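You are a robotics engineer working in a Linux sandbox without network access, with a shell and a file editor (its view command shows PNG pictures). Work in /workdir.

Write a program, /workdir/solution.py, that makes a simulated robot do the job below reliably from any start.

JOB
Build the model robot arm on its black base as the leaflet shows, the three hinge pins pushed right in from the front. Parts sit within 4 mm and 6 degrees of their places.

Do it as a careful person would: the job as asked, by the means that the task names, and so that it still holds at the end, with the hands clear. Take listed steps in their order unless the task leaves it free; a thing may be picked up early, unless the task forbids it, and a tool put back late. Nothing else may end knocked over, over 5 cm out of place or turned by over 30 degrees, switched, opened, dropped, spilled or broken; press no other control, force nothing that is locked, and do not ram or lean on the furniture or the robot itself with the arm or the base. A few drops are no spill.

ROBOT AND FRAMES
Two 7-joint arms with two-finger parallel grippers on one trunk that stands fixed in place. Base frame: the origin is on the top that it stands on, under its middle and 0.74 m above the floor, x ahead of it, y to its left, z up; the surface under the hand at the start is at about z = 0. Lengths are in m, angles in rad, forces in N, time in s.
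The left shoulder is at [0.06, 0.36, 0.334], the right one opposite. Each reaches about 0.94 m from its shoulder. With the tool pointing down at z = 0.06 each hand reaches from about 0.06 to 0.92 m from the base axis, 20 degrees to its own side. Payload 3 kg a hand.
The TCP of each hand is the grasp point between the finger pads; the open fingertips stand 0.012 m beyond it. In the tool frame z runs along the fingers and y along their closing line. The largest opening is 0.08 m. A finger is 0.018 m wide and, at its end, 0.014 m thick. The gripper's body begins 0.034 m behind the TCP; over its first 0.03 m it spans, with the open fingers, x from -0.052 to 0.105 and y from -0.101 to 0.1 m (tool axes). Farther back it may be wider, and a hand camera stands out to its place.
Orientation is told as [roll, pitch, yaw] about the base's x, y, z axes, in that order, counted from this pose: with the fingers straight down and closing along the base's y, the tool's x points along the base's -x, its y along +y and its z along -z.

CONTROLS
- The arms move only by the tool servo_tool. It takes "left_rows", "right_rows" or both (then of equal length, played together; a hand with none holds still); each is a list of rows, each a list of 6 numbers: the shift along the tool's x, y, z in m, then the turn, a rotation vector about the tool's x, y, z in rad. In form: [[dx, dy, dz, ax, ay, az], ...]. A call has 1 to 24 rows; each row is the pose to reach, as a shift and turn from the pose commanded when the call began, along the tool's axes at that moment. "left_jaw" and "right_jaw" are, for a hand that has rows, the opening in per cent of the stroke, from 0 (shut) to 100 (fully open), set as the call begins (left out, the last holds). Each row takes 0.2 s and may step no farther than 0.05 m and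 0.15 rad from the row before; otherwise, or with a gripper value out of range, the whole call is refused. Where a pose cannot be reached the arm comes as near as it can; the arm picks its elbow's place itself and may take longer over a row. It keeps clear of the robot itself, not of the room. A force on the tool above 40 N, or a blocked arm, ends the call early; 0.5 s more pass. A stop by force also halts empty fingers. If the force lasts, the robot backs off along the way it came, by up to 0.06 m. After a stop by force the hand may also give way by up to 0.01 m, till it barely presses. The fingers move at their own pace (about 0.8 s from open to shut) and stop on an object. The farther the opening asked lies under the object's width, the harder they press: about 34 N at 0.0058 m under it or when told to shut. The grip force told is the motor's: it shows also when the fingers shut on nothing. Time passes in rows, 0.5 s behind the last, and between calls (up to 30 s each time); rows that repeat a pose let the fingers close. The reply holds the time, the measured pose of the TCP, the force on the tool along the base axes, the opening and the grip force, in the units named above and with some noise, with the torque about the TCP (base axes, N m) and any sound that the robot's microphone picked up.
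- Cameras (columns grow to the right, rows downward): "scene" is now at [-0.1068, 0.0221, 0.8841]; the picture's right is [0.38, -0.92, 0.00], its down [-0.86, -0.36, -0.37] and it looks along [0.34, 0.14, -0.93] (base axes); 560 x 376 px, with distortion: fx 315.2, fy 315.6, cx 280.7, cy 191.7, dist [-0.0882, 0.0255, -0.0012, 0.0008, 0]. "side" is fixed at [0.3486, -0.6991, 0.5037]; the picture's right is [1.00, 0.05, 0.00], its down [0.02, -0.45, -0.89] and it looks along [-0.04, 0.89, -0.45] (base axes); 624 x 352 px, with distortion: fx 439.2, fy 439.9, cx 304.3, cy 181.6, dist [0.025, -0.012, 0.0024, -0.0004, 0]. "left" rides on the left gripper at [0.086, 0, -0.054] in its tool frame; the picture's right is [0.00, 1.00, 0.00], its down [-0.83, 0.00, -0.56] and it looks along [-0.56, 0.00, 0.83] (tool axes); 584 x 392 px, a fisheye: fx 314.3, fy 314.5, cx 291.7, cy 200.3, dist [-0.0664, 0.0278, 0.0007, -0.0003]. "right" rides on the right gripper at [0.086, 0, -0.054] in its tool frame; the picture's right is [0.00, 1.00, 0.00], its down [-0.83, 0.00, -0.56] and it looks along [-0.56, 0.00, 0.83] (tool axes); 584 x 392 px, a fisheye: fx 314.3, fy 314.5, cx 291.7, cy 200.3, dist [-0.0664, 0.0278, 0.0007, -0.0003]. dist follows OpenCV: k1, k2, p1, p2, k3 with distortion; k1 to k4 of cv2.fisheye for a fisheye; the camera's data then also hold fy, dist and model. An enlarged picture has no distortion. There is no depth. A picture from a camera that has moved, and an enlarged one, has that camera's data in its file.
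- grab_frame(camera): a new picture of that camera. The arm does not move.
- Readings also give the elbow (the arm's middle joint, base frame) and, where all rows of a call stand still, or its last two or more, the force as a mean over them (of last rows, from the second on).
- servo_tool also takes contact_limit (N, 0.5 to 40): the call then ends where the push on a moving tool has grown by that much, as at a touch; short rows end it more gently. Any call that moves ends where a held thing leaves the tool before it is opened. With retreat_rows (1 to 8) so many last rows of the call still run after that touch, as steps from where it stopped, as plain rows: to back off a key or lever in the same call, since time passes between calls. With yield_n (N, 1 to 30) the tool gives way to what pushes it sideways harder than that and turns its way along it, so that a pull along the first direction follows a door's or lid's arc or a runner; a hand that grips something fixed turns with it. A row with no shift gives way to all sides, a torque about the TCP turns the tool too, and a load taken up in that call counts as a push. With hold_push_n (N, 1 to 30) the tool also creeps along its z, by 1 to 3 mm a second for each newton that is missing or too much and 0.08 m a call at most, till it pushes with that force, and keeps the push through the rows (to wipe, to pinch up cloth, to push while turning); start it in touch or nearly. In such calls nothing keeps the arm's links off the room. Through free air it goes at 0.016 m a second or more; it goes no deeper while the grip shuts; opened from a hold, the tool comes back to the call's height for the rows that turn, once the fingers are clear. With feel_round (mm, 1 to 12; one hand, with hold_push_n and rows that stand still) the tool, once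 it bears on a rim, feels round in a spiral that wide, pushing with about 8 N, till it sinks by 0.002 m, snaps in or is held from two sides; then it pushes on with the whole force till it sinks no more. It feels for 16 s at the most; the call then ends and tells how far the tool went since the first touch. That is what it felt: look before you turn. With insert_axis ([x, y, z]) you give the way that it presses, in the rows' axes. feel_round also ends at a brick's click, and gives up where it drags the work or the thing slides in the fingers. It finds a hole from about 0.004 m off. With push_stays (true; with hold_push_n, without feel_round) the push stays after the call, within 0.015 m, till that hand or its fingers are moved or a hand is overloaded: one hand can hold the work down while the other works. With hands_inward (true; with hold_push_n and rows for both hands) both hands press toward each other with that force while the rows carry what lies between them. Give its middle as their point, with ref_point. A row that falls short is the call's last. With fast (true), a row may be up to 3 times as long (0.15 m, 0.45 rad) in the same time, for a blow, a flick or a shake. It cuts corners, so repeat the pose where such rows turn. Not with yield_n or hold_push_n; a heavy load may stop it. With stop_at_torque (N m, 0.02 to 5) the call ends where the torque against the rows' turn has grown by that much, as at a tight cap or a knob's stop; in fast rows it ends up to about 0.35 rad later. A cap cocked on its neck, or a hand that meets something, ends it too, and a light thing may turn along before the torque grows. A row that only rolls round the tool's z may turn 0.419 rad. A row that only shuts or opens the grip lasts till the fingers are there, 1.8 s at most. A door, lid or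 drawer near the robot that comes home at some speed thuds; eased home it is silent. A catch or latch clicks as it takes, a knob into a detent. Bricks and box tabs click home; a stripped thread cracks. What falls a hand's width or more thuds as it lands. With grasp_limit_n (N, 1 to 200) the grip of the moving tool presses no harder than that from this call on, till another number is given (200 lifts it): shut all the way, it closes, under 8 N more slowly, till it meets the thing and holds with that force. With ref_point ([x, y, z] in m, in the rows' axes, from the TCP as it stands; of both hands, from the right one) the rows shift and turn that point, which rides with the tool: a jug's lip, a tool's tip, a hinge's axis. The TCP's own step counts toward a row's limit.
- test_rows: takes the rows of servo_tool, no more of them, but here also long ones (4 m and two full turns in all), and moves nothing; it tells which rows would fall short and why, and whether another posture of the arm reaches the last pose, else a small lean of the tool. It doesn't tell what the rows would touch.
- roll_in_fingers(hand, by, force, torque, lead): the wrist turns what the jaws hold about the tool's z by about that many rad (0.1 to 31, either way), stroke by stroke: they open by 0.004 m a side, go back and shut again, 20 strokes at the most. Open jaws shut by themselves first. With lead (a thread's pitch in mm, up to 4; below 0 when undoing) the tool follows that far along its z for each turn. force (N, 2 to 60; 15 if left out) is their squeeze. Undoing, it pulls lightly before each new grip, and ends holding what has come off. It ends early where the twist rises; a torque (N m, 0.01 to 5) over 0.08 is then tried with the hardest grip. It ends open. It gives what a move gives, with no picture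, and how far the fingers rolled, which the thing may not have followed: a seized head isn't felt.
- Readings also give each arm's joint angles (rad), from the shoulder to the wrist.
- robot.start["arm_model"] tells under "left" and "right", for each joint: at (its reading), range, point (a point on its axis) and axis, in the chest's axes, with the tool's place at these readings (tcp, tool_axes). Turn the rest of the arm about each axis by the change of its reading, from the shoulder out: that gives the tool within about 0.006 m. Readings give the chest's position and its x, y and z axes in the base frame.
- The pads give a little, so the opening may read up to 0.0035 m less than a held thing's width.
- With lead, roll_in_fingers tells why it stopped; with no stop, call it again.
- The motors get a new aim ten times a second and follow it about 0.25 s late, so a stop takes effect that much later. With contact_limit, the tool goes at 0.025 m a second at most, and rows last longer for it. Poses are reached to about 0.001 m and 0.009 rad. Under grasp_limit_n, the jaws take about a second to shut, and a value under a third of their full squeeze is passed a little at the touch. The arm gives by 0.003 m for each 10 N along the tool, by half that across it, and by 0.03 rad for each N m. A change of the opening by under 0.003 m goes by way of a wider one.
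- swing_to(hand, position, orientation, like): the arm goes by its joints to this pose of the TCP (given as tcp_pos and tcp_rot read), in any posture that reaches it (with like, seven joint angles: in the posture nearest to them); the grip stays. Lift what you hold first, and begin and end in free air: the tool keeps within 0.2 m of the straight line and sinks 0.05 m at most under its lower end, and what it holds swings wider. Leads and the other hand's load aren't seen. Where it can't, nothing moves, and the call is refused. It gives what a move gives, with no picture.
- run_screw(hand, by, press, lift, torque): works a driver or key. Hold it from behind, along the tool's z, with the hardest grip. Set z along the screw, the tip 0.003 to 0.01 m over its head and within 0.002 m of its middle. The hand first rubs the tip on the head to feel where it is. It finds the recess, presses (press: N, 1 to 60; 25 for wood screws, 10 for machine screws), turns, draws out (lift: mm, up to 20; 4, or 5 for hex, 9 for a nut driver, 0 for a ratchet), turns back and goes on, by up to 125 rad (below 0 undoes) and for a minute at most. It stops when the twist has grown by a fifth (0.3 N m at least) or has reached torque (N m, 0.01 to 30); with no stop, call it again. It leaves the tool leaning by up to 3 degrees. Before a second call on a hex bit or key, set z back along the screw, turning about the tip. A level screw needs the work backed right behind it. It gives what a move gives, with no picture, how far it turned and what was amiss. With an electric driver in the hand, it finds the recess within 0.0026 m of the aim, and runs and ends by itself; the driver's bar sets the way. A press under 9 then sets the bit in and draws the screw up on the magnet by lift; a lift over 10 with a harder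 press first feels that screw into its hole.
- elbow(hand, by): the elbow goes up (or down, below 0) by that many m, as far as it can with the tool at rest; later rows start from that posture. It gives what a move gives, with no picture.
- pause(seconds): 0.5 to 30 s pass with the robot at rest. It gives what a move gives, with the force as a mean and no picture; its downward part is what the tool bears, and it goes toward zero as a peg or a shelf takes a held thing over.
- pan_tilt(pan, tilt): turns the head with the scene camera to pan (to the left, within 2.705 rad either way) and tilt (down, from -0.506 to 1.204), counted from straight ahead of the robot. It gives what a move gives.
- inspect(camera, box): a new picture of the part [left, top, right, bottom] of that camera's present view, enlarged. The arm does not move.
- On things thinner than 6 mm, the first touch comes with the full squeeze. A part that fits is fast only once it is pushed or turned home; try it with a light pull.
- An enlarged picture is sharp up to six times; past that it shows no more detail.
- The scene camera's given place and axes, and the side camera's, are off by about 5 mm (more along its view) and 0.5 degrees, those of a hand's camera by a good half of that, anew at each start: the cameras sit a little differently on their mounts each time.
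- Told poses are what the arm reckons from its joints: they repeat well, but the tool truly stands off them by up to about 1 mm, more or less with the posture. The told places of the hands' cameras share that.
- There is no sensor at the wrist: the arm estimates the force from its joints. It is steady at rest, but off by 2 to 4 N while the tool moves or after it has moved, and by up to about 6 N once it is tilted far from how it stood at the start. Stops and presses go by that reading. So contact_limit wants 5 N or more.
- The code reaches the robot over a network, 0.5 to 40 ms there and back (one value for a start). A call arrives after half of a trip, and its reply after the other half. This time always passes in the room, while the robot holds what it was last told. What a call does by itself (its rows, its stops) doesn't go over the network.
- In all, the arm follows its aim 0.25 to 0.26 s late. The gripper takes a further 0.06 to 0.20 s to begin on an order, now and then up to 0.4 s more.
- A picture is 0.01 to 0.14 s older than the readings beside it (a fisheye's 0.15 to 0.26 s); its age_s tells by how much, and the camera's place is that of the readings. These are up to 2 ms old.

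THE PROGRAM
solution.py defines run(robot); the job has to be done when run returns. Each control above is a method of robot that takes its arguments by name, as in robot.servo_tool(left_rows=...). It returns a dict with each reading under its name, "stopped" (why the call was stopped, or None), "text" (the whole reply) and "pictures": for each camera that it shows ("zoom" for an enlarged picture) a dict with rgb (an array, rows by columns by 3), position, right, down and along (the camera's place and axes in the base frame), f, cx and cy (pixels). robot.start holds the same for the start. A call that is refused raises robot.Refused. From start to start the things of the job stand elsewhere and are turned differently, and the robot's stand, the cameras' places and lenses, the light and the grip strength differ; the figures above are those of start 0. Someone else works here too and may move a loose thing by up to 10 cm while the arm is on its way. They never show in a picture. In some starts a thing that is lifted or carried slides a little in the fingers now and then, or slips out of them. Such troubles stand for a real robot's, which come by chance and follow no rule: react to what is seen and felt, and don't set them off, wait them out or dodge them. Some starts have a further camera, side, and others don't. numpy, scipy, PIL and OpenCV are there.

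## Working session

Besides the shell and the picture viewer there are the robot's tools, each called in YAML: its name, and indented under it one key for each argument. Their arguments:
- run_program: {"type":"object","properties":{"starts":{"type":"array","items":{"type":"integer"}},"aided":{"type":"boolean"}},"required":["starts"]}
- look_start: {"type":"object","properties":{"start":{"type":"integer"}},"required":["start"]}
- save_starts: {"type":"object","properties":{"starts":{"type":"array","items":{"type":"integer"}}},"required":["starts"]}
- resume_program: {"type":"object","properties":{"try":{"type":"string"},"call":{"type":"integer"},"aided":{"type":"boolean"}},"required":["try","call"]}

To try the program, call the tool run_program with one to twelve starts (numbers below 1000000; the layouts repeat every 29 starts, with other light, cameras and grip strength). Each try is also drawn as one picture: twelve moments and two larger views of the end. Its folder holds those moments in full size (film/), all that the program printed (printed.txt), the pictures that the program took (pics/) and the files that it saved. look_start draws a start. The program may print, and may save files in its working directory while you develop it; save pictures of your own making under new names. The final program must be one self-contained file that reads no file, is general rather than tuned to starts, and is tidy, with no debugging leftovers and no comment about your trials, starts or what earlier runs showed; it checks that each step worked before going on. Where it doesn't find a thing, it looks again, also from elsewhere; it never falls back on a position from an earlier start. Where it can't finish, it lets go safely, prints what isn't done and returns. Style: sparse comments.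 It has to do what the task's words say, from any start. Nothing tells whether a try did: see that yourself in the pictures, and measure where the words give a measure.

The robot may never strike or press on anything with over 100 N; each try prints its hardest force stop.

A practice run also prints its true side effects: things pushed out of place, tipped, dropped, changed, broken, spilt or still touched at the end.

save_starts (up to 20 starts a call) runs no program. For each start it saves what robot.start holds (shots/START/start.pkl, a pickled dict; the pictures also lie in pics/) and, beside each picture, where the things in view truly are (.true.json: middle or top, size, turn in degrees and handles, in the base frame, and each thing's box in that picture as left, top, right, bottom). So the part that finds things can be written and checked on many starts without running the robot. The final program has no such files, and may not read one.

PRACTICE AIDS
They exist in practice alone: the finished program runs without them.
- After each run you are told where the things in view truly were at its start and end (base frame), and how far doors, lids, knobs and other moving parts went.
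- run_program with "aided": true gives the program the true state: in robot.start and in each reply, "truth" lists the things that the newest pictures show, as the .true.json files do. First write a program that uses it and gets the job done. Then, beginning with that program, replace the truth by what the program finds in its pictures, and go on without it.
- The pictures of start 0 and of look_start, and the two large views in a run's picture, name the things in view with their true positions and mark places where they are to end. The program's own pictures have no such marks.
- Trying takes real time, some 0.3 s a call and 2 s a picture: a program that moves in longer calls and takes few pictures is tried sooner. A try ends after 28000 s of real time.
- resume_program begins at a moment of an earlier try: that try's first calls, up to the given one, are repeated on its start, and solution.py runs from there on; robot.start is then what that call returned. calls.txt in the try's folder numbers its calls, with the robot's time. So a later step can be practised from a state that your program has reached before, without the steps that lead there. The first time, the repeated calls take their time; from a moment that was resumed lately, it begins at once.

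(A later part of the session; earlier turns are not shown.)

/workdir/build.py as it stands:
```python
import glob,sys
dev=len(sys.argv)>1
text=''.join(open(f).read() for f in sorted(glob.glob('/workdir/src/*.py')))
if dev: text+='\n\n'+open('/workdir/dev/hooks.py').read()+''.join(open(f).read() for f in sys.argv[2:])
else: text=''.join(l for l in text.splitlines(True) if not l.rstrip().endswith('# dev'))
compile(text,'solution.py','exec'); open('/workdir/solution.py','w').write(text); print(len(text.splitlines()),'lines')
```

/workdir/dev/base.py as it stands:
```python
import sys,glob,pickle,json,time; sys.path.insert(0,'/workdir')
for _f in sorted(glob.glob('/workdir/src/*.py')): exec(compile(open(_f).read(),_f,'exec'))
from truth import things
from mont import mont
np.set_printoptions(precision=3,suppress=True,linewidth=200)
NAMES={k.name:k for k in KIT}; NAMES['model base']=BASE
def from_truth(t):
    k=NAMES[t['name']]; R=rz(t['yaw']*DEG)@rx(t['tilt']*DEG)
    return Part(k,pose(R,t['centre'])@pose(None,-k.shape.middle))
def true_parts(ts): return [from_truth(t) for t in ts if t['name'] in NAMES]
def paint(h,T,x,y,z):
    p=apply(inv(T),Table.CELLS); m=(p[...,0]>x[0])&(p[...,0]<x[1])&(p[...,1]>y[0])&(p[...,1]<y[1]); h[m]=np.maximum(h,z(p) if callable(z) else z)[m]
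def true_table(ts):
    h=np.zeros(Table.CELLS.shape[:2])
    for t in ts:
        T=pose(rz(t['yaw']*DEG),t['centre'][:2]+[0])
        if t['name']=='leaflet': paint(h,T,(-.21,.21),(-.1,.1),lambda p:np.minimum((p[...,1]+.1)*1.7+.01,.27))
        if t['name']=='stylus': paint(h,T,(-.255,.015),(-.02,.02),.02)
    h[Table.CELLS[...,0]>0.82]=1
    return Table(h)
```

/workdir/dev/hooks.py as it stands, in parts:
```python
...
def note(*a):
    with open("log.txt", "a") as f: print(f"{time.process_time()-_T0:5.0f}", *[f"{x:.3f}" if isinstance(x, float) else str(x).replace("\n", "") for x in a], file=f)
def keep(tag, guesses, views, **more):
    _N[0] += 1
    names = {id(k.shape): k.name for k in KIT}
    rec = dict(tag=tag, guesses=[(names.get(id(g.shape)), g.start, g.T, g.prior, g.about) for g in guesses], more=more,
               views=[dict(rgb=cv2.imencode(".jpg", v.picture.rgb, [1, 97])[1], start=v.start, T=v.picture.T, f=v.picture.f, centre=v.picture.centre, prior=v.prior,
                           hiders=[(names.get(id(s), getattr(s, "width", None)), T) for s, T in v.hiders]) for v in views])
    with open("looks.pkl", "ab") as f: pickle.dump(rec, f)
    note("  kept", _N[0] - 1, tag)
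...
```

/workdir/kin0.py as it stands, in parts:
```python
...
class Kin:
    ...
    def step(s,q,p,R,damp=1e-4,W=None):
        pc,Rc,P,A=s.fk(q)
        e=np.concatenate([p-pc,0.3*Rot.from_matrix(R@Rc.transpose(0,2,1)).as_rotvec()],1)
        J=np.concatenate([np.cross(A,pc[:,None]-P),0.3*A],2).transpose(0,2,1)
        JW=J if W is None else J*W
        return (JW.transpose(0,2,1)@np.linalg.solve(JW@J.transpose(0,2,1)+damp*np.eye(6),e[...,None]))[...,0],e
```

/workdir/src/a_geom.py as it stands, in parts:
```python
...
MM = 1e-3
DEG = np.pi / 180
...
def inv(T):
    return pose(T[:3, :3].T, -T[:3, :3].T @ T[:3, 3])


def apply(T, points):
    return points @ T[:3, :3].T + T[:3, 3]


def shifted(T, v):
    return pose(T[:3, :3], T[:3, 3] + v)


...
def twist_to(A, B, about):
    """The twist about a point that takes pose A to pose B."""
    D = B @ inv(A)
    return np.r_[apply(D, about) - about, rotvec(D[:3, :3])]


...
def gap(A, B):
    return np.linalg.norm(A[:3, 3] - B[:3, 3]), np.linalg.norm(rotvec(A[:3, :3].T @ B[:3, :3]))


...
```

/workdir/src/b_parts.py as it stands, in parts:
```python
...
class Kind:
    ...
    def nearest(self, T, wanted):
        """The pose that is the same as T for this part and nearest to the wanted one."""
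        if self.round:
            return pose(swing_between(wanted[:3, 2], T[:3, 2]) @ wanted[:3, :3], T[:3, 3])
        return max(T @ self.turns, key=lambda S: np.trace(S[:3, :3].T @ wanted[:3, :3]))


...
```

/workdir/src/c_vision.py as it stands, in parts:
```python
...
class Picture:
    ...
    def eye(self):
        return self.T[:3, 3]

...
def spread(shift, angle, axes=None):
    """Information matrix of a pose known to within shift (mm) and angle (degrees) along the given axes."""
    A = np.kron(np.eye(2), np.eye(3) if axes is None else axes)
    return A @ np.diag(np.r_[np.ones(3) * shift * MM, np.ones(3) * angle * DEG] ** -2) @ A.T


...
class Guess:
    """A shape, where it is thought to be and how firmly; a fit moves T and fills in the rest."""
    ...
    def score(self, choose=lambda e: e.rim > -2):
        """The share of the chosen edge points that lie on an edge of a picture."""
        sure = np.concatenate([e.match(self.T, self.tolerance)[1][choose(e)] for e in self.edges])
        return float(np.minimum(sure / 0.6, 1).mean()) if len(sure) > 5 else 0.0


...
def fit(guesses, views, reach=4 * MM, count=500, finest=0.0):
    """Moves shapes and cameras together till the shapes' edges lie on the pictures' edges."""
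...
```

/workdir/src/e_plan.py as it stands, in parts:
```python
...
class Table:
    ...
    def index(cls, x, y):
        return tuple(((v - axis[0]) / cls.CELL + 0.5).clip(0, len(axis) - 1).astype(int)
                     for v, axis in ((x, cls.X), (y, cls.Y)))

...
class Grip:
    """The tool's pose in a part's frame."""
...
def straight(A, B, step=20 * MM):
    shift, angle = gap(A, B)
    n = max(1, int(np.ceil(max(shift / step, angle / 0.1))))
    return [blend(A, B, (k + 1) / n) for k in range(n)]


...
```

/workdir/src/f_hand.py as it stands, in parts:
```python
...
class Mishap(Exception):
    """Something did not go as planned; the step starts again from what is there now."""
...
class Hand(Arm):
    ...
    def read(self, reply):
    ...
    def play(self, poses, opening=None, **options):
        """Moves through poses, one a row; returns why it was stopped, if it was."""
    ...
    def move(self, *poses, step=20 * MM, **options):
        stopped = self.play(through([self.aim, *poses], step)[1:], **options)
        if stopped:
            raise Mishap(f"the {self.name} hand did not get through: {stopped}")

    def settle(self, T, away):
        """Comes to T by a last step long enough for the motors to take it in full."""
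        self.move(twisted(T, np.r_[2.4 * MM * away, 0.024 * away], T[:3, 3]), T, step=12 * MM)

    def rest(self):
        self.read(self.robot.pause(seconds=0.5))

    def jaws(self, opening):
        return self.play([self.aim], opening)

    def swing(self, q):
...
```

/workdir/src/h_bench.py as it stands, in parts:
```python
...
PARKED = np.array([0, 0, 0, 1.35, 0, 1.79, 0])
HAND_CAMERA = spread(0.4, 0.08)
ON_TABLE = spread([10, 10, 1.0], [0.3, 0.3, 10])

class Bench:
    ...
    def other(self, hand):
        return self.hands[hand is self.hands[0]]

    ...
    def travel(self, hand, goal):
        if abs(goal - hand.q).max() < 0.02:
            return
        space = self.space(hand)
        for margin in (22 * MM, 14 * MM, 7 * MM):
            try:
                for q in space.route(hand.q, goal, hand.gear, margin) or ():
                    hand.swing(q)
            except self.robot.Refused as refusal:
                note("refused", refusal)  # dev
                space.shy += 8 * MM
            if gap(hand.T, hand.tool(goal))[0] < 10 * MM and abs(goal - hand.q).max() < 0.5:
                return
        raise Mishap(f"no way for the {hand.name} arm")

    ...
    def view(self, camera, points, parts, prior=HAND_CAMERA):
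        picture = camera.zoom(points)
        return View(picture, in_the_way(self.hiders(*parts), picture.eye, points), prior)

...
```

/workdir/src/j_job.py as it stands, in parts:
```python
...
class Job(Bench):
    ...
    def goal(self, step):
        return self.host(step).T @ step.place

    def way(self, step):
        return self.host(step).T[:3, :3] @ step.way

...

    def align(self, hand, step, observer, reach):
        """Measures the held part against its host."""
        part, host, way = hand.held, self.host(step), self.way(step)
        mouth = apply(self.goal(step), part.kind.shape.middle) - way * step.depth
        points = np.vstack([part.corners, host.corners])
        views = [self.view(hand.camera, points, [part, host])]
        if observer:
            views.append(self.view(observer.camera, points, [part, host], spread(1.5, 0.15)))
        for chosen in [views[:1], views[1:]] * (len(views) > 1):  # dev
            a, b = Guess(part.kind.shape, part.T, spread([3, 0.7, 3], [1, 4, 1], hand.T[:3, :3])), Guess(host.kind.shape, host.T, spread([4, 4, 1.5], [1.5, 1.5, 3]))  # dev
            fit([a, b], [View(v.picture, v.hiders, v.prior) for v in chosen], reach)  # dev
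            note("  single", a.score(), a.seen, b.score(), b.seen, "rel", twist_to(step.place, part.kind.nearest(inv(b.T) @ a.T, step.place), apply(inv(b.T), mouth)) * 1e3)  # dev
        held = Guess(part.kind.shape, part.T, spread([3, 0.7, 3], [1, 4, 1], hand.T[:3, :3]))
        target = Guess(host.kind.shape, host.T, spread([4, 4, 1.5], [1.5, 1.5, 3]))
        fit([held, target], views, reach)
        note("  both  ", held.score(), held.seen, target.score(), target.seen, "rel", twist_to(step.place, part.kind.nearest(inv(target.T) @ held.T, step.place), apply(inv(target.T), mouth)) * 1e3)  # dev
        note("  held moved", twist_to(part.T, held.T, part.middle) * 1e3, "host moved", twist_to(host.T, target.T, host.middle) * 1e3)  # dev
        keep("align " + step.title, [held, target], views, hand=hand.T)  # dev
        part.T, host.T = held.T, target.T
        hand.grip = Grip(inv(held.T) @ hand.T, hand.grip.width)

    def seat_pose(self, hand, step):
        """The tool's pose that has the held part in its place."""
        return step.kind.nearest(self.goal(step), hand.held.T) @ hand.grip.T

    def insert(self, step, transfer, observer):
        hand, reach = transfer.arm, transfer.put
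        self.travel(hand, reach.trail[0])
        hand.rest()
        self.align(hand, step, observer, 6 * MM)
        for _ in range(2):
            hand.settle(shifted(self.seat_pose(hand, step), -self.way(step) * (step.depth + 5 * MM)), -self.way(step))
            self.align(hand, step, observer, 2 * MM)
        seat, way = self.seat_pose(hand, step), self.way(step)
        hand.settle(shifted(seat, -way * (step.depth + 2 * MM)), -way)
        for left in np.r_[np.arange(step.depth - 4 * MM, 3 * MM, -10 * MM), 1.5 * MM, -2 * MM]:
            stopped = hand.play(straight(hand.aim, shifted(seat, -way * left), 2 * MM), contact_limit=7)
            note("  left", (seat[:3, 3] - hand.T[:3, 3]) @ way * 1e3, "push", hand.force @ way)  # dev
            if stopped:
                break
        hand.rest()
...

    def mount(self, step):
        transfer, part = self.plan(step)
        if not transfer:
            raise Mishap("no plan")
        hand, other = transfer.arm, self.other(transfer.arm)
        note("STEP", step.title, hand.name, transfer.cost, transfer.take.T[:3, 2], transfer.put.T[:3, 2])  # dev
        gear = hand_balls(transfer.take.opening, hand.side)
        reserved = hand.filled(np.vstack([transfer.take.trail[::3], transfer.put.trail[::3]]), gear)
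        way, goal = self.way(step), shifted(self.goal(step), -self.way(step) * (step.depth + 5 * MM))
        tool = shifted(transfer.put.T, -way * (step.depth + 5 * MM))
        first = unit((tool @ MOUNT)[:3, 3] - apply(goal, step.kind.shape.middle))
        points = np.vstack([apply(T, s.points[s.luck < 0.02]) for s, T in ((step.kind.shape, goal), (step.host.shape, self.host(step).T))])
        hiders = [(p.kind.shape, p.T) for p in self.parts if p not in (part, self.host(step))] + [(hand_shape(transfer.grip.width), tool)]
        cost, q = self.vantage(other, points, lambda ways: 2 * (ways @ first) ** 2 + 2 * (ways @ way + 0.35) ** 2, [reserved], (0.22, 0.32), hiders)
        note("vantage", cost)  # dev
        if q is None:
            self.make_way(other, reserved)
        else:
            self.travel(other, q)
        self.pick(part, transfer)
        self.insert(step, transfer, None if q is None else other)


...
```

```bash
cd /workdir; export OMP_NUM_THREADS=1 OPENBLAS_NUM_THREADS=1; python - <<'E'
t=open('src/j_job.py').read()
a=t.index('    def align(self'); b=t.index('    def mount(self')
t=t[:a]+'''    def align(self, hand, step, observer, reach):
        """Measures the held part against its host."""
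        part, host = hand.held, self.host(step)
        points = np.vstack([part.corners, host.corners])
        views = [self.view(hand.camera, points, [part, host])]
        if observer:
            views.append(self.view(observer.camera, points, [part, host], OTHER_CAMERA))
        held = Guess(part.kind.shape, part.T, spread([2, 0.5, 2], [0.7, 3, 0.7], hand.T[:3, :3]))
        target = Guess(host.kind.shape, host.T, spread([1.5, 1.5, 1], 1))
        fit([held, target], views, reach)
        note("  align", held.score(), held.seen, target.score(), target.seen, "rel", twist_to(step.place, part.kind.nearest(inv(target.T) @ held.T, step.place), apply(step.place, part.kind.shape.middle)) * 1e3, "held", twist_to(part.T, held.T, part.middle) * 1e3, "host", twist_to(host.T, target.T, host.middle) * 1e3)  # dev
        keep("align " + step.title, [held, target], views, hand=hand.T)  # dev
        part.T, host.T = held.T, target.T
        hand.grip = Grip(inv(held.T) @ hand.T, hand.grip.width)

    def seat_pose(self, hand, step, short=0.0):
        """The tool's pose that has the held part in its place, or that far short of it."""
        return shifted(step.kind.nearest(self.goal(step), hand.held.T) @ hand.grip.T, -short * self.way(step))

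    def short(self, hand, step):
        return (self.goal(step)[:3, 3] - hand.held.T[:3, 3]) @ self.way(step)

    def push_home(self, hand, step, offset):
        """Slides the held part in; tells whether it got to its seat."""
        shorts = [np.inf]
        hand.settle(shifted(self.seat_pose(hand, step, step.depth + 2 * MM), offset), -self.way(step))
        while True:
            end = shifted(self.seat_pose(hand, step, -1.5 * MM), offset)
            stopped = hand.play(straight(hand.aim, end, 2.5 * MM), contact_limit=5 if len(shorts) < 2 else 7)
            shorts.append(self.short(hand, step))
            note("  short", shorts[-1] * 1e3, "push", hand.force @ self.way(step))  # dev
            if not stopped or shorts[-1] < 1.5 * MM or shorts[-1] > shorts[-2] - 1.5 * MM:
                return shorts[-1] < 2.5 * MM

    def insert(self, step, transfer, observer):
        hand, reach = transfer.arm, transfer.put
        self.travel(hand, reach.trail[0])
        hand.rest()
        self.align(hand, step, observer, 6 * MM)
        across = self.host(step).T[:3, :3] @ np.eye(3)[abs(step.way) < 0.5].T
        for offset in ((0, 0), (0, 0), (1, 0), (-1, 0), (0, 1), (0, -1)):
            for _ in range(3):
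                hand.settle(self.seat_pose(hand, step, step.depth + 5 * MM), -self.way(step))
                self.align(hand, step, observer, 3 * MM)
                shift, angle = gap(hand.aim, self.seat_pose(hand, step, step.depth + 5 * MM))
                if shift < 1.0 * MM and angle < 0.8 * DEG:
                    break
            if self.push_home(hand, step, across @ offset * 1.2 * MM):
                break
            hand.move(shifted(hand.aim, -self.way(step) * (step.depth + 5 * MM - self.short(hand, step))), step=4 * MM)
        else:
            raise Mishap(f"the {step.title} does not go in")
        hand.rest()
        self.align(hand, step, observer, 3 * MM)
        part, hand.held = hand.held, None
        part.T, part.step = step.kind.nearest(part.T, self.goal(step)), step
        self.mounted[step.kind] = part
        hand.jaws(reach.opening)
        hand.move(hand.aim @ inv(reach.T) @ reach.after[0], step=10 * MM)
        host = self.host(step)
        views = [self.view(h.camera, np.vstack([part.corners, host.corners]), [part, host], OTHER_CAMERA) for h in (hand, observer) if h]
        a, b = Guess(part.kind.shape, self.goal(step), spread(1.5, 1.5)), Guess(host.kind.shape, host.T, spread(1, 1))
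        fit([a, b], views, 4 * MM)
        note("  after ", a.score(), a.seen, b.score(), b.seen, "rel", twist_to(step.place, step.kind.nearest(inv(b.T) @ a.T, step.place), apply(inv(b.T), part.middle)) * 1e3)  # dev
        keep("after " + step.title, [a, b], views, hand=hand.T)  # dev
        part.T, host.T = a.T, b.T

'''+t[b:]
open('src/j_job.py','w').write(t)
t=open('src/h_bench.py').read()
t=t.replace('''HAND_CAMERA = spread(0.4, 0.08)
''','''HAND_CAMERA, OTHER_CAMERA = spread(0.4, 0.08), spread(0.8, 0.12)
''')
t=t.replace('''note("refused", refusal)  # dev''','''note("refused", refusal, hand.name, hand.q.round(3).tolist(), q.round(3).tolist(), self.other(hand).q.round(3).tolist(), hand.held and (hand.held.kind.name, hand.grip.T.round(4).tolist()))  # dev''')
open('src/h_bench.py','w').write(t)
E
cat > dev/log.sh <<'E'
#!/bin/bash
grep -v "kept\|swing.* $\|calib \|play.*{} err.*w [0-9.]*  $\|_jaw.*w [0-9.]*  $\|: 12} err.*w [0-9.]*  $" /workdir/runs/$1*/log.txt | sed 's/  */ /g; s/contact_limit/cl/; s/stopped in row \([0-9]*\) (.* hand): the force on the tool changed.*/TOUCH \1/' | cut -c1-${2:-200}
E
chmod +x dev/log.sh; python build.py dev
```

```text
1576 lines
```

run_program:
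  starts: [11,18]
  aided: true

```text
start 11: the program crashed; ended at 132 s after 98 calls; force stops 0; side effects: arm lower is still touched; picture: runs/015_start11/film.png
truly, at the start (base frame, m): model base middle [0.334, 0.09, 0.032], turned -81.0 degrees; dial ring middle [0.181, 0.269, 0.005], turned 176.0 degrees; turret middle [0.132, 0.086, 0.035], turned -70.0 degrees; lower arm middle [0.375, 0.222, 0.01], turned -87.0 degrees; elbow housing middle [0.325, 0.386, 0.045], turned -49.0 degrees; forearm middle [0.24, -0.185, 0.016], turned -96.0 degrees; wrist housing middle [0.172, -0.15, 0.018], turned -89.0 degrees; hinge pin middle [0.322, -0.024, 0.014], turned -88.0 degrees; hinge pin middle [0.323, -0.074, 0.014], turned -88.0 degrees; hinge pin middle [0.325, -0.123, 0.014], turned -88.0 degrees; axis motor middle [0.18, -0.326, 0.02], turned 120.0 degrees; axis motor middle [0.467, -0.137, 0.02], turned 65.0 degrees; axis motor middle [0.431, 0.06, 0.02], turned 24.0 degrees; tool flange middle [0.521, -0.192, 0.018], turned -55.0 degrees; stylus middle [0.399, -0.272, 0.046], turned -91.0 degrees; leaflet middle [0.647, 0.14, 0.133], turned -87.0 degrees
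truly, at the end (base frame, m): model base middle [0.334, 0.09, 0.032], turned -81.0 degrees; dial ring middle [0.335, 0.084, 0.041], turned -172.0 degrees; turret middle [0.335, 0.084, 0.081], turned -82.0 degrees; lower arm middle [0.458, 0.201, 0.01], turned -86.0 degrees; elbow housing middle [0.325, 0.386, 0.045], turned -49.0 degrees; forearm middle [0.24, -0.185, 0.016], turned -96.0 degrees; wrist housing middle [0.172, -0.15, 0.018], turned -89.0 degrees; hinge pin middle [0.322, -0.024, 0.014], turned -88.0 degrees; hinge pin middle [0.323, -0.074, 0.014], turned -88.0 degrees; hinge pin middle [0.325, -0.123, 0.014], turned -88.0 degrees; axis motor middle [0.18, -0.326, 0.02], turned 120.0 degrees; axis motor middle [0.467, -0.137, 0.02], turned 65.0 degrees; axis motor middle [0.431, 0.06, 0.02], turned 24.0 degrees; tool flange middle [0.521, -0.192, 0.018], turned -55.0 degrees; stylus middle [0.399, -0.272, 0.046], turned -91.0 degrees; leaflet middle [0.647, 0.14, 0.133], turned -87.0 degrees
Traceback (most recent call last):
  File "solution.py", line 1543, in run
    job.mount(step)
    ~~~~~~~~~^^^^^^
  File "solution.py", line 1534, in mount
    self.pick(part, transfer)
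    ~~~~~~~~~^^^^^^^^^^^^^^^^
  File "solution.py", line 1441, in pick
    hand.move(T, step=4 * MM, contact_limit=12)
    ~~~~~~~~~^^^^^^^^^^^^^^^^^^^^^^^^^^^^^^^^^^
  File "solution.py", line 1233, in move
    raise Mishap(f"the {self.name} hand did not get through: {stopped}")
<run_path>.Mishap: the left hand did not get through: stopped in row 9 (left hand): the force on the tool changed by as much as was asked; the commanded pose now lies on the row's line, as far along as the tool got

start 18: the program crashed; ended at 356 s after 296 calls; force stops 1, the hardest at 40 N; side effects: none; picture: runs/015_start18/film.png
truly, at the start (base frame, m): model base middle [0.354, 0.236, 0.032], turned -69.0 degrees; dial ring middle [0.172, 0.21, 0.005], turned 159.0 degrees; turret middle [0.179, 0.439, 0.035], turned 108.0 degrees; lower arm middle [0.371, 0.355, 0.01], turned -89.0 degrees; elbow housing middle [0.319, 0.414, 0.045], turned 6.0 degrees; forearm middle [0.161, 0.014, 0.016], turned -3.0 degrees; wrist housing middle [0.279, 0.082, 0.018], turned 57.0 degrees; hinge pin middle [0.292, -0.012, 0.014], turned -85.0 degrees; hinge pin middle [0.296, -0.063, 0.014], turned -85.0 degrees; hinge pin middle [0.3, -0.112, 0.014], turned -85.0 degrees; axis motor middle [0.488, 0.312, 0.02], turned -63.0 degrees; axis motor middle [0.171, 0.072, 0.02], turned -175.0 degrees; axis motor middle [0.184, -0.246, 0.02], turned -124.0 degrees; tool flange middle [0.504, -0.068, 0.018], turned 159.0 degrees; stylus middle [0.418, -0.174, 0.046], turned -89.0 degrees; parts rack middle [0.416, -0.052, 0.018], turned -89.0 degrees
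truly, at the end (base frame, m): model base middle [0.354, 0.236, 0.032], turned -69.0 degrees; dial ring middle [0.356, 0.23, 0.041], turned 111.0 degrees; turret middle [0.357, 0.23, 0.081], turned 111.0 degrees; lower arm middle [0.356, 0.231, 0.127], turned 111.0 degrees; elbow housing middle [0.347, 0.254, 0.185], turned -69.0 degrees; forearm middle [0.161, 0.014, 0.016], turned -3.0 degrees; wrist housing middle [0.279, 0.082, 0.018], turned 57.0 degrees; hinge pin middle [0.352, 0.228, 0.096], turned -68.0 degrees; hinge pin middle [0.296, -0.062, 0.014], turned -85.0 degrees; hinge pin middle [0.351, 0.23, 0.158], turned -69.0 degrees; axis motor middle [0.338, 0.279, 0.028], turned -52.0 degrees; axis motor middle [0.336, 0.282, 0.205], turned 129.0 degrees; axis motor middle [0.184, -0.246, 0.02], turned -124.0 degrees; tool flange middle [0.504, -0.068, 0.018], turned 159.0 degrees; stylus middle [0.418, -0.174, 0.046], turned -89.0 degrees; leaflet middle [0.7, 0.087, 0.133], turned -89.0 degrees
Traceback (most recent call last):
  File "solution.py", line 1543, in run
    job.mount(step)
    ~~~~~~~~~^^^^^^
  File "solution.py", line 1534, in mount
    self.pick(part, transfer)
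    ~~~~~~~~~^^^^^^^^^^^^^^^^
  File "solution.py", line 1431, in pick
    self.travel(hand, reach.trail[0])
    ~~~~~~~~~~~^^^^^^^^^^^^^^^^^^^^^^
  File "solution.py", line 1291, in travel
    hand.swing(q)
    ~~~~~~~~~~^^^
  File "solution.py", line 1253, in swing
    raise Mishap(f"the {self.name} arm was stopped: {stopped}")
<run_path>.Mishap: the left arm was stopped: stopped (left hand): the force on the tool passed its limit at 40 N (the readings are from after the stop); the commanded pose is now the measured one
```

```bash
cd /workdir; dev/log.sh 015_start11 | tail -5; echo; dev/log.sh 015_start18 190
```

```text
 5 after 0.893 616 0.719 540 rel [-1.54 0.72 0.85 -3.59 -7.28 -0.16]
 5 STEP lower arm left 1.268 [-0.5 -0.03 -0.87] [-0.86 -0.13 -0.5 ]
 5 vantage 0.595
 5 pick look 0.170 185 [ -5.02 -0.39 -0.01 -0.13 -0.7 -49.88]
 5 play left 12 {'cl': 12} err [10.88 -0.52 18.21 -4.18 -4.91 2.01] F [ 0.6 -2. 2.9] w 0.054 TOUCH 9

 1 calibrated [ 0.55 -0.02 -0.05 0.23 0.11 2.94] [[ 2.56 -0.96 3.58 1.45 3.08 6.03] [ 0.74 -0.48 1.34 7.59 -1.01 2.16]] sd [0.16 0.16 0.37 0.68 0.67 2.57 0.42 0.39 1.45 1.36 1.78 2.24 0.4 0.
 1 STEP dial ring right 1.093 [-0.16 0.06 -0.98] [-0.06 0.16 -0.98]
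 2 vantage 1.057
 2 pick look 0.997 381 [-0.39 0.98 0.12 1.19 0.67 -9.84]
 2 align 0.939 721 0.943 675 rel [ 0.19 0.02 74.56 -4.34 -13.88 1.65] held [ -0.16 0.28 1.09 -16.84 -5.85 0.15] host [ 0.11 0.19 0.51 -1.9 -2.62 -0.4 ]
 2 align 0.939 717 0.949 527 rel [ 0.17 -0. 33.07 2.08 0.66 3.1 ] held [ 0.1 0.03 -0.07 -0.8 0.78 1.83] host [-0.28 -0.02 0.32 -1.13 0.16 0.04]
 2 play right 13 {'cl': 5} err [-0.03 0.32 1.97 1.35 -1.69 -1.89] F [1.2 0. 0.9] w 0.058 TOUCH 13
 2 short 0.468 push -0.897
 2 align 0.935 528 0.951 476 rel [ 0.19 -0.03 0.39 0.58 -10.21 6.32] held [ 0.07 -0.05 -0.11 -8.87 -2.75 8.11] host [ 0.02 0.49 0.08 1.83 -0.23 -0.08]
 2 after 0.973 594 0.945 600 rel [ 0.26 -0.08 0.23 -0.95 1.24 -6.13]
 2 STEP turret left 1.906 [-0.73 -0.24 -0.64] [-0.71 -0.28 -0.64]
 3 vantage 0.895
 3 pick look 0.992 283 [ 0.56 0.61 -0.07 -2.31 0.58 -8.62]
 3 align 0.966 430 0.935 411 rel [-0.61 -0.67 65.4 5.94 0.75 2.98] held [-0.15 -0.23 0.51 1.03 -5.17 4.91] host [ 0.47 -0.46 -0.6 1.49 3.1 2.57]
 3 align 0.978 439 0.926 409 rel [ 0.27 0.38 22.72 0.35 -1.26 -0.05] held [-0.08 -0.17 -0.24 -1.61 -0.02 1.73] host [ 0.04 -0.13 -0.24 0.49 0.17 0.77]
 3 play left 9 {'cl': 5} err [ 0.05 -0.15 2.02 -1.05 -0.79 -0.05] F [ 1.6 -1. 2.1] w 0.046 TOUCH 9
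 3 short 0.515 push -2.099
 3 align 0.982 397 0.936 372 rel [ 0.27 -0. 0.43 0.83 -3.28 1.51] held [-0.02 -0. -0.22 -2.24 -1.16 1.38] host [-0.05 0.05 -0.14 -0.53 0.01 -0.18]
 3 after 0.983 478 0.948 454 rel [-0.05 0.56 0.2 -1.14 -3.04 -5.27]
 3 STEP lower arm left 1.435 [-0.5 -0.01 -0.87] [-0.81 -0.31 -0.5 ]
 3 vantage 0.715
 4 pick look 0.991 185 [ 0.54 -0.85 0.02 0.81 1.7 0.88]
 4 align 0.935 312 0.962 359 rel [ 1.94 -0.36 89.47 5.65 15.45 0.63] held [-0.35 -0.3 -0.12 2.04 2.05 1.79] host [-0.5 0.21 0.23 -9.3 -0.78 3.83]
 4 align 0.944 320 0.911 395 rel [-1.42 0.29 48.96 -9.46 -6.83 7.21] held [ 0.3 0.08 0.12 -3.53 7.14 3.5 ] host [ 0.59 -0.84 -0.09 5.62 1.08 -5.3 ]
 4 align 0.950 319 0.929 382 rel [-0.23 0.98 48.96 0.82 2.82 -6.27] held [ 0.42 0.1 -0.01 0.21 -2.46 -0.17] host [-0.11 -0.34 -0.08 -0.47 -1.47 5.84]
 4 play left 19 {'cl': 5} err [0.04 0.48 1.46 3.4 0.4 1.87] F [ 1.7 -1.9 1.6] w 0.036 TOUCH 19
 4 short -0.045 push -1.585
 4 align 0.789 183 0.912 436 rel [ 0.3 0.05 0.21 -4.24 4.36 8.22] held [ 0.11 -0.23 0.54 -4. 5.59 -4.36] host [ -0.03 0.49 0.28 -3.15 0.4 -10.66]
 4 after 0.728 219 0.887 517 rel [ 0.1 -0.04 1.05 -1.8 -1.63 1.16]
 4 STEP shoulder pin left 2.284 [ 0.26 0.02 -0.97] [-0. 0.72 -0.69]
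 5 vantage 2.675
 5 pick look 0.986 182 [ 0.69 -1.27 -0. -0.06 0.54 -2.22]
 5 align 0.936 308 0.964 305 rel [ -0.95 -88.81 0.55 -13.69 -0. -3.26] held [-0.02 0.11 -0.21 -4.16 12.79 6.58] host [ 0.24 -0.01 -0.21 19.2 2.85 9.65]
 5 align 0.958 307 0.962 412 rel [ 0.81 -47.38 0.46 11.38 0. 2.41] held [ 0.62 -0.53 0.54 3.2 -6.37 -6.97] host [ 0.19 0.02 0.23 -3.8 1.01 -8.4 ]
 6 align 0.942 306 0.973 409 rel [ -0.19 -47.78 0.04 3.94 0. 2.02] held [-0.07 -0.02 -0.02 0.19 0.86 3.98] host [ 0.08 -0.11 0.01 -0.04 0.94 0.53]
 6 play left 19 {'cl': 5} err [-0.92 -0.55 -0.39 3. -1.36 2.37] F [-2.9 0.4 1.2] w 0.017 
 6 short -0.447 push -2.563
 6 align 0.897 36 0.933 456 rel [-0.17 -0.02 -0.12 18.94 -0. -6.62] held [ -0.43 0.15 -0.12 5.27 -13.39 -8.6 ] host [ 0.18 0.04 -0.23 -1.4 1.76 0.54]
 6 after 0.972 119 0.974 513 rel [ -0.13 0.07 -0.8 -1.3 -0. -16.97]
 6 STEP elbow housing left 0.634 [-0.17 -0.02 -0.98] [-0.06 0.15 -0.99]
 6 vantage 0.815
 7 pick look 0.978 274 [ 0.67 -0.04 -0.02 -3.34 -2.66 -4.44]
 7 align 0.858 410 0.804 127 rel [ 2.43 0.6 86.96 5.75 -16.21 -16.06] held [ 0.62 -1.06 -0.83 -16.5 -7.55 -6.05] host [-0.74 0.73 0.56 -0.87 3.99 7.09]
 7 align 0.801 460 0.918 94 rel [ 0.68 0.2 46.61 -2.94 0.62 -6.43] held [ 0.13 -0.37 -0.23 -5.54 -0.82 -0.98] host [ 0.01 0.27 0.12 -2.87 -1.83 2.85]
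 7 play left 19 {'cl': 5} err [ 0.9 0.46 36.3 -2.4 2.12 0.53] F [ 0.7 -1.1 1. ] w 0.040 TOUCH 6
 7 short 34.808 push -0.987
 7 play left 15 {'cl': 7} err [-0.28 -0.07 35.4 -4.63 -3.03 1.79] F [ 0.2 -0.6 -0.4] w 0.040 TOUCH 3
 7 short 33.899 push 0.408
 7 align 0.878 453 0.916 99 rel [-1.09 0.72 48.33 -1.68 24.38 -0.09] held [-0.67 0.95 0.74 15.46 7.73 0.22] host [-0. 0.14 0. -2.87 -2.49 0.29]
 7 align 0.885 464 0.898 99 rel [-0.44 0.54 48.52 0.78 12.54 0.64] held [-0.11 0.28 -0.03 -0.84 -1.84 2.01] host [-0.04 0.24 0.05 -4.65 -0.8 -1.84]
 7 play left 19 {'cl': 5} err [ 0.4 1.3 36.41 5.45 1.3 -1.44] F [1.1 0.4 1.1] w 0.040 TOUCH 6
 7 short 34.927 push -1.108
 7 play left 15 {'cl': 7} err [ 0.64 0.28 35.9 6.01 2.58 -1.27] F [ 0.3 -0.9 -0.8] w 0.040 TOUCH 3
 7 short 34.407 push 0.819
 7 align 0.869 456 0.888 96 rel [-0.54 0.53 46.68 -2.79 2.46 1.67] held [ 0.12 -0.03 0.05 -0.01 -0.74 -0.19] host [-0.33 0.08 0.06 -2.13 -3.37 1.11]
 7 play left 19 {'cl': 5} err [-0.06 1.19 32.99 -1.91 -1.99 -1.05] F [ 1.2 -1.9 -0.3] w 0.040 TOUCH 8
 7 short 31.486 push 0.349
 7 play left 14 {'cl': 7} err [-0.3 0.63 -0.02 -3.77 -2.73 -1.05] F [ 0.9 -0.8 1.5] w 0.040 
 7 short -1.516 push -1.478
 7 align 0.847 401 0.994 14 rel [ 0.61 0.22 -1.61 3.18 -3.03 -10.4 ] held [-0.03 0.09 -0.08 2.04 -0.28 -0.19] host [-0.2 0.07 -0. -0.13 1.31 9.07]
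 7 after 0.683 570 0.897 14 rel [ 2.34 0.89 0.26 1.34 18.16 -20.98]
 8 STEP elbow pin left 1.855 [ 0.5 0.04 -0.87] [ 0.24 0.75 -0.62]
 8 vantage 1.859
 8 pick look 0.980 170 [ 1.25 -0.67 0.12 0.1 -1.7 -2.35]
 8 align 0.924 303 0.874 440 rel [ -1.86 -88.95 1.99 -12. -0. -3.88] held [ 0.44 -0.59 0.71 -3.37 8.4 1.2 ] host [ 0.79 -1.77 -1.21 2.91 -0.08 6.52]
 8 align 0.909 224 0.791 535 rel [ 0.6 -47.93 -0.02 7.1 0. 3.77] held [-0.02 -0.4 0.29 2.23 -6.32 -0.59] host [ 0.07 0.52 -0.05 0.17 1.3 -5.21]
 8 align 0.913 226 0.803 528 rel [ -0.06 -48.17 -0.4 -0.31 0. 8.41] held [ 0.3 -0.32 0.28 -0.9 2.57 3.7 ] host [ 0.04 -0.28 0.01 -2.22 -0.2 -1.64]
 8 play left 19 {'cl': 5} err [-0.21 -0.11 -0.25 -0.25 0.64 -0.95] F [-0.6 -2.2 2.1] w 0.017 
 8 short -1.265 push -1.364
 8 align 0.957 17 0.752 437 rel [ 0.44 0.41 -0.38 25.53 -0. -20.21] held [ -0.24 0.25 -0.38 8.55 -22.39 -20.44] host [ 0.53 0.88 -0.23 1.39 2.97 -1.21]
 8 after 0.885 153 0.831 529 rel [-0.14 -0.24 -0.66 9.91 -0. -3.78]
 9 STEP base motor left 1.837 [ 0.12 -0.56 -0.82] [ 0.21 -0.53 -0.82]
 9 vantage 2.038
 9 pick look 0.947 254 [ 1.15 0.37 0.03 -0.65 -1.24 -26.86]
 10 align 0.883 314 0.927 440 rel [-38.7 -0.66 21.5 0.71 9.32 0. ] held [ 0.14 -0.13 -0.47 6.11 2.03 -0.45] host [ 0.3 0.52 0.31 -2.24 -3.1 -5.02]
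 10 align 0.819 325 0.945 437 rel [ 0.09 -0.3 14.99 -1.61 -0.7 0. ] held [-0.11 -0.16 0.12 -4.15 -3.07 -0.47] host [ 0.03 0.14 0.22 0.78 -1.91 0.04]
 10 play left 6 {'cl': 5} err [ 0.01 0.06 1.59 -1.24 1.25 -0.01] F [ 1.7 -0.6 3.2] w 0.027 TOUCH 6
 10 short 0.094 push -3.192
 10 align 0.863 251 0.930 371 rel [ 0.28 0.04 0.4 -0.06 -2.98 0. ] held [ 0.43 -0.4 0.45 2.04 0.97 2.13] host [ 0.07 -0.29 -0.06 3.63 3.23 -2.69]
 10 after 0.882 423 0.948 450 rel [ 0.64 0.22 0.46 -0.81 3.49 0. ]
 10 STEP shelf motor right 0.388 [-0. -0. -1.] [-0. 0. -1.]
 10 vantage 1.627
 10 pick look 0.942 229 [ 0.16 0.86 -0.02 0.9 -3.12 -37.63]
 10 align 0.861 298 0.937 642 rel [ 1.24 0.64 56.2 1.08 2.88 0. ] held [ 0.07 -0.23 0.08 -5.03 -4.19 -1.9 ] host [-0.52 0.1 0.33 -6.7 -4.54 -2.1 ]
 10 align 0.846 290 0.838 582 rel [ 0.14 0.15 14.91 -7.74 7.11 0. ] held [ 0.38 -0.66 0.65 1.57 3.64 -0.41] host [ 0.38 -0.58 0.86 -1.97 -5.68 6.81]
 10 play right 6 {'cl': 5} err [-0.26 0.78 1.42 -2.06 -0.78 -0.01] F [-0.2 1.6 2.3] w 0.028 
 10 short -0.073 push -2.311
 11 align 0.897 204 0.812 521 rel [ 0.06 0.35 0.48 4.6 13.35 0. ] held [ 0.22 -0.16 0.22 6.47 -0.62 0.24] host [-0.2 0.26 -0.04 -9.73 -2.01 4.45]
 11 after 0.917 427 0.912 561 rel [ 0.38 -0.08 0.27 -1.87 -1.87 0. ]
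 11 STEP top motor left 1.397 [-0.17 -0.03 -0.98] [-0. 0.14 -0.99]
 11 vantage 1.781
 12 swing left t 355.800 dq [ 0.06 -0.05 -0.27 -0.02 0.01 0.34 0.24] err [ -74.83 66.91 -58.12 157.91 382.77 -290.97] stopped (left hand): the force on the tool passed its limit at 40 N (the
```

```bash
cd /workdir; export OMP_NUM_THREADS=1 OPENBLAS_NUM_THREADS=1; grep kept runs/015_start18/log.txt | cut -c13- | tr '\n' ';' | cut -c300-; python dev/look.py 015_start18 32 36 39
```

```text
r arm; 22 align lower arm; 23 after lower arm; 24 pick; 25 align shoulder pin; 26 align shoulder pin; 27 align shoulder pin; 28 align shoulder pin; 29 after shoulder pin; 30 pick; 31 align elbow housing; 32 align elbow housing; 33 align elbow housing; 34 align elbow housing; 35 align elbow housing; 36 align elbow housing; 37 after elbow housing; 38 pick; 39 align elbow pin; 40 align elbow pin; 41 align elbow pin; 42 align elbow pin; 43 after elbow pin; 44 pick; 45 align base motor; 46 align base motor; 47 align base motor; 48 after base motor; 49 pick; 50 align shelf motor; 51 align shelf motor; 52 align shelf motor; 53 after shelf motor;
```

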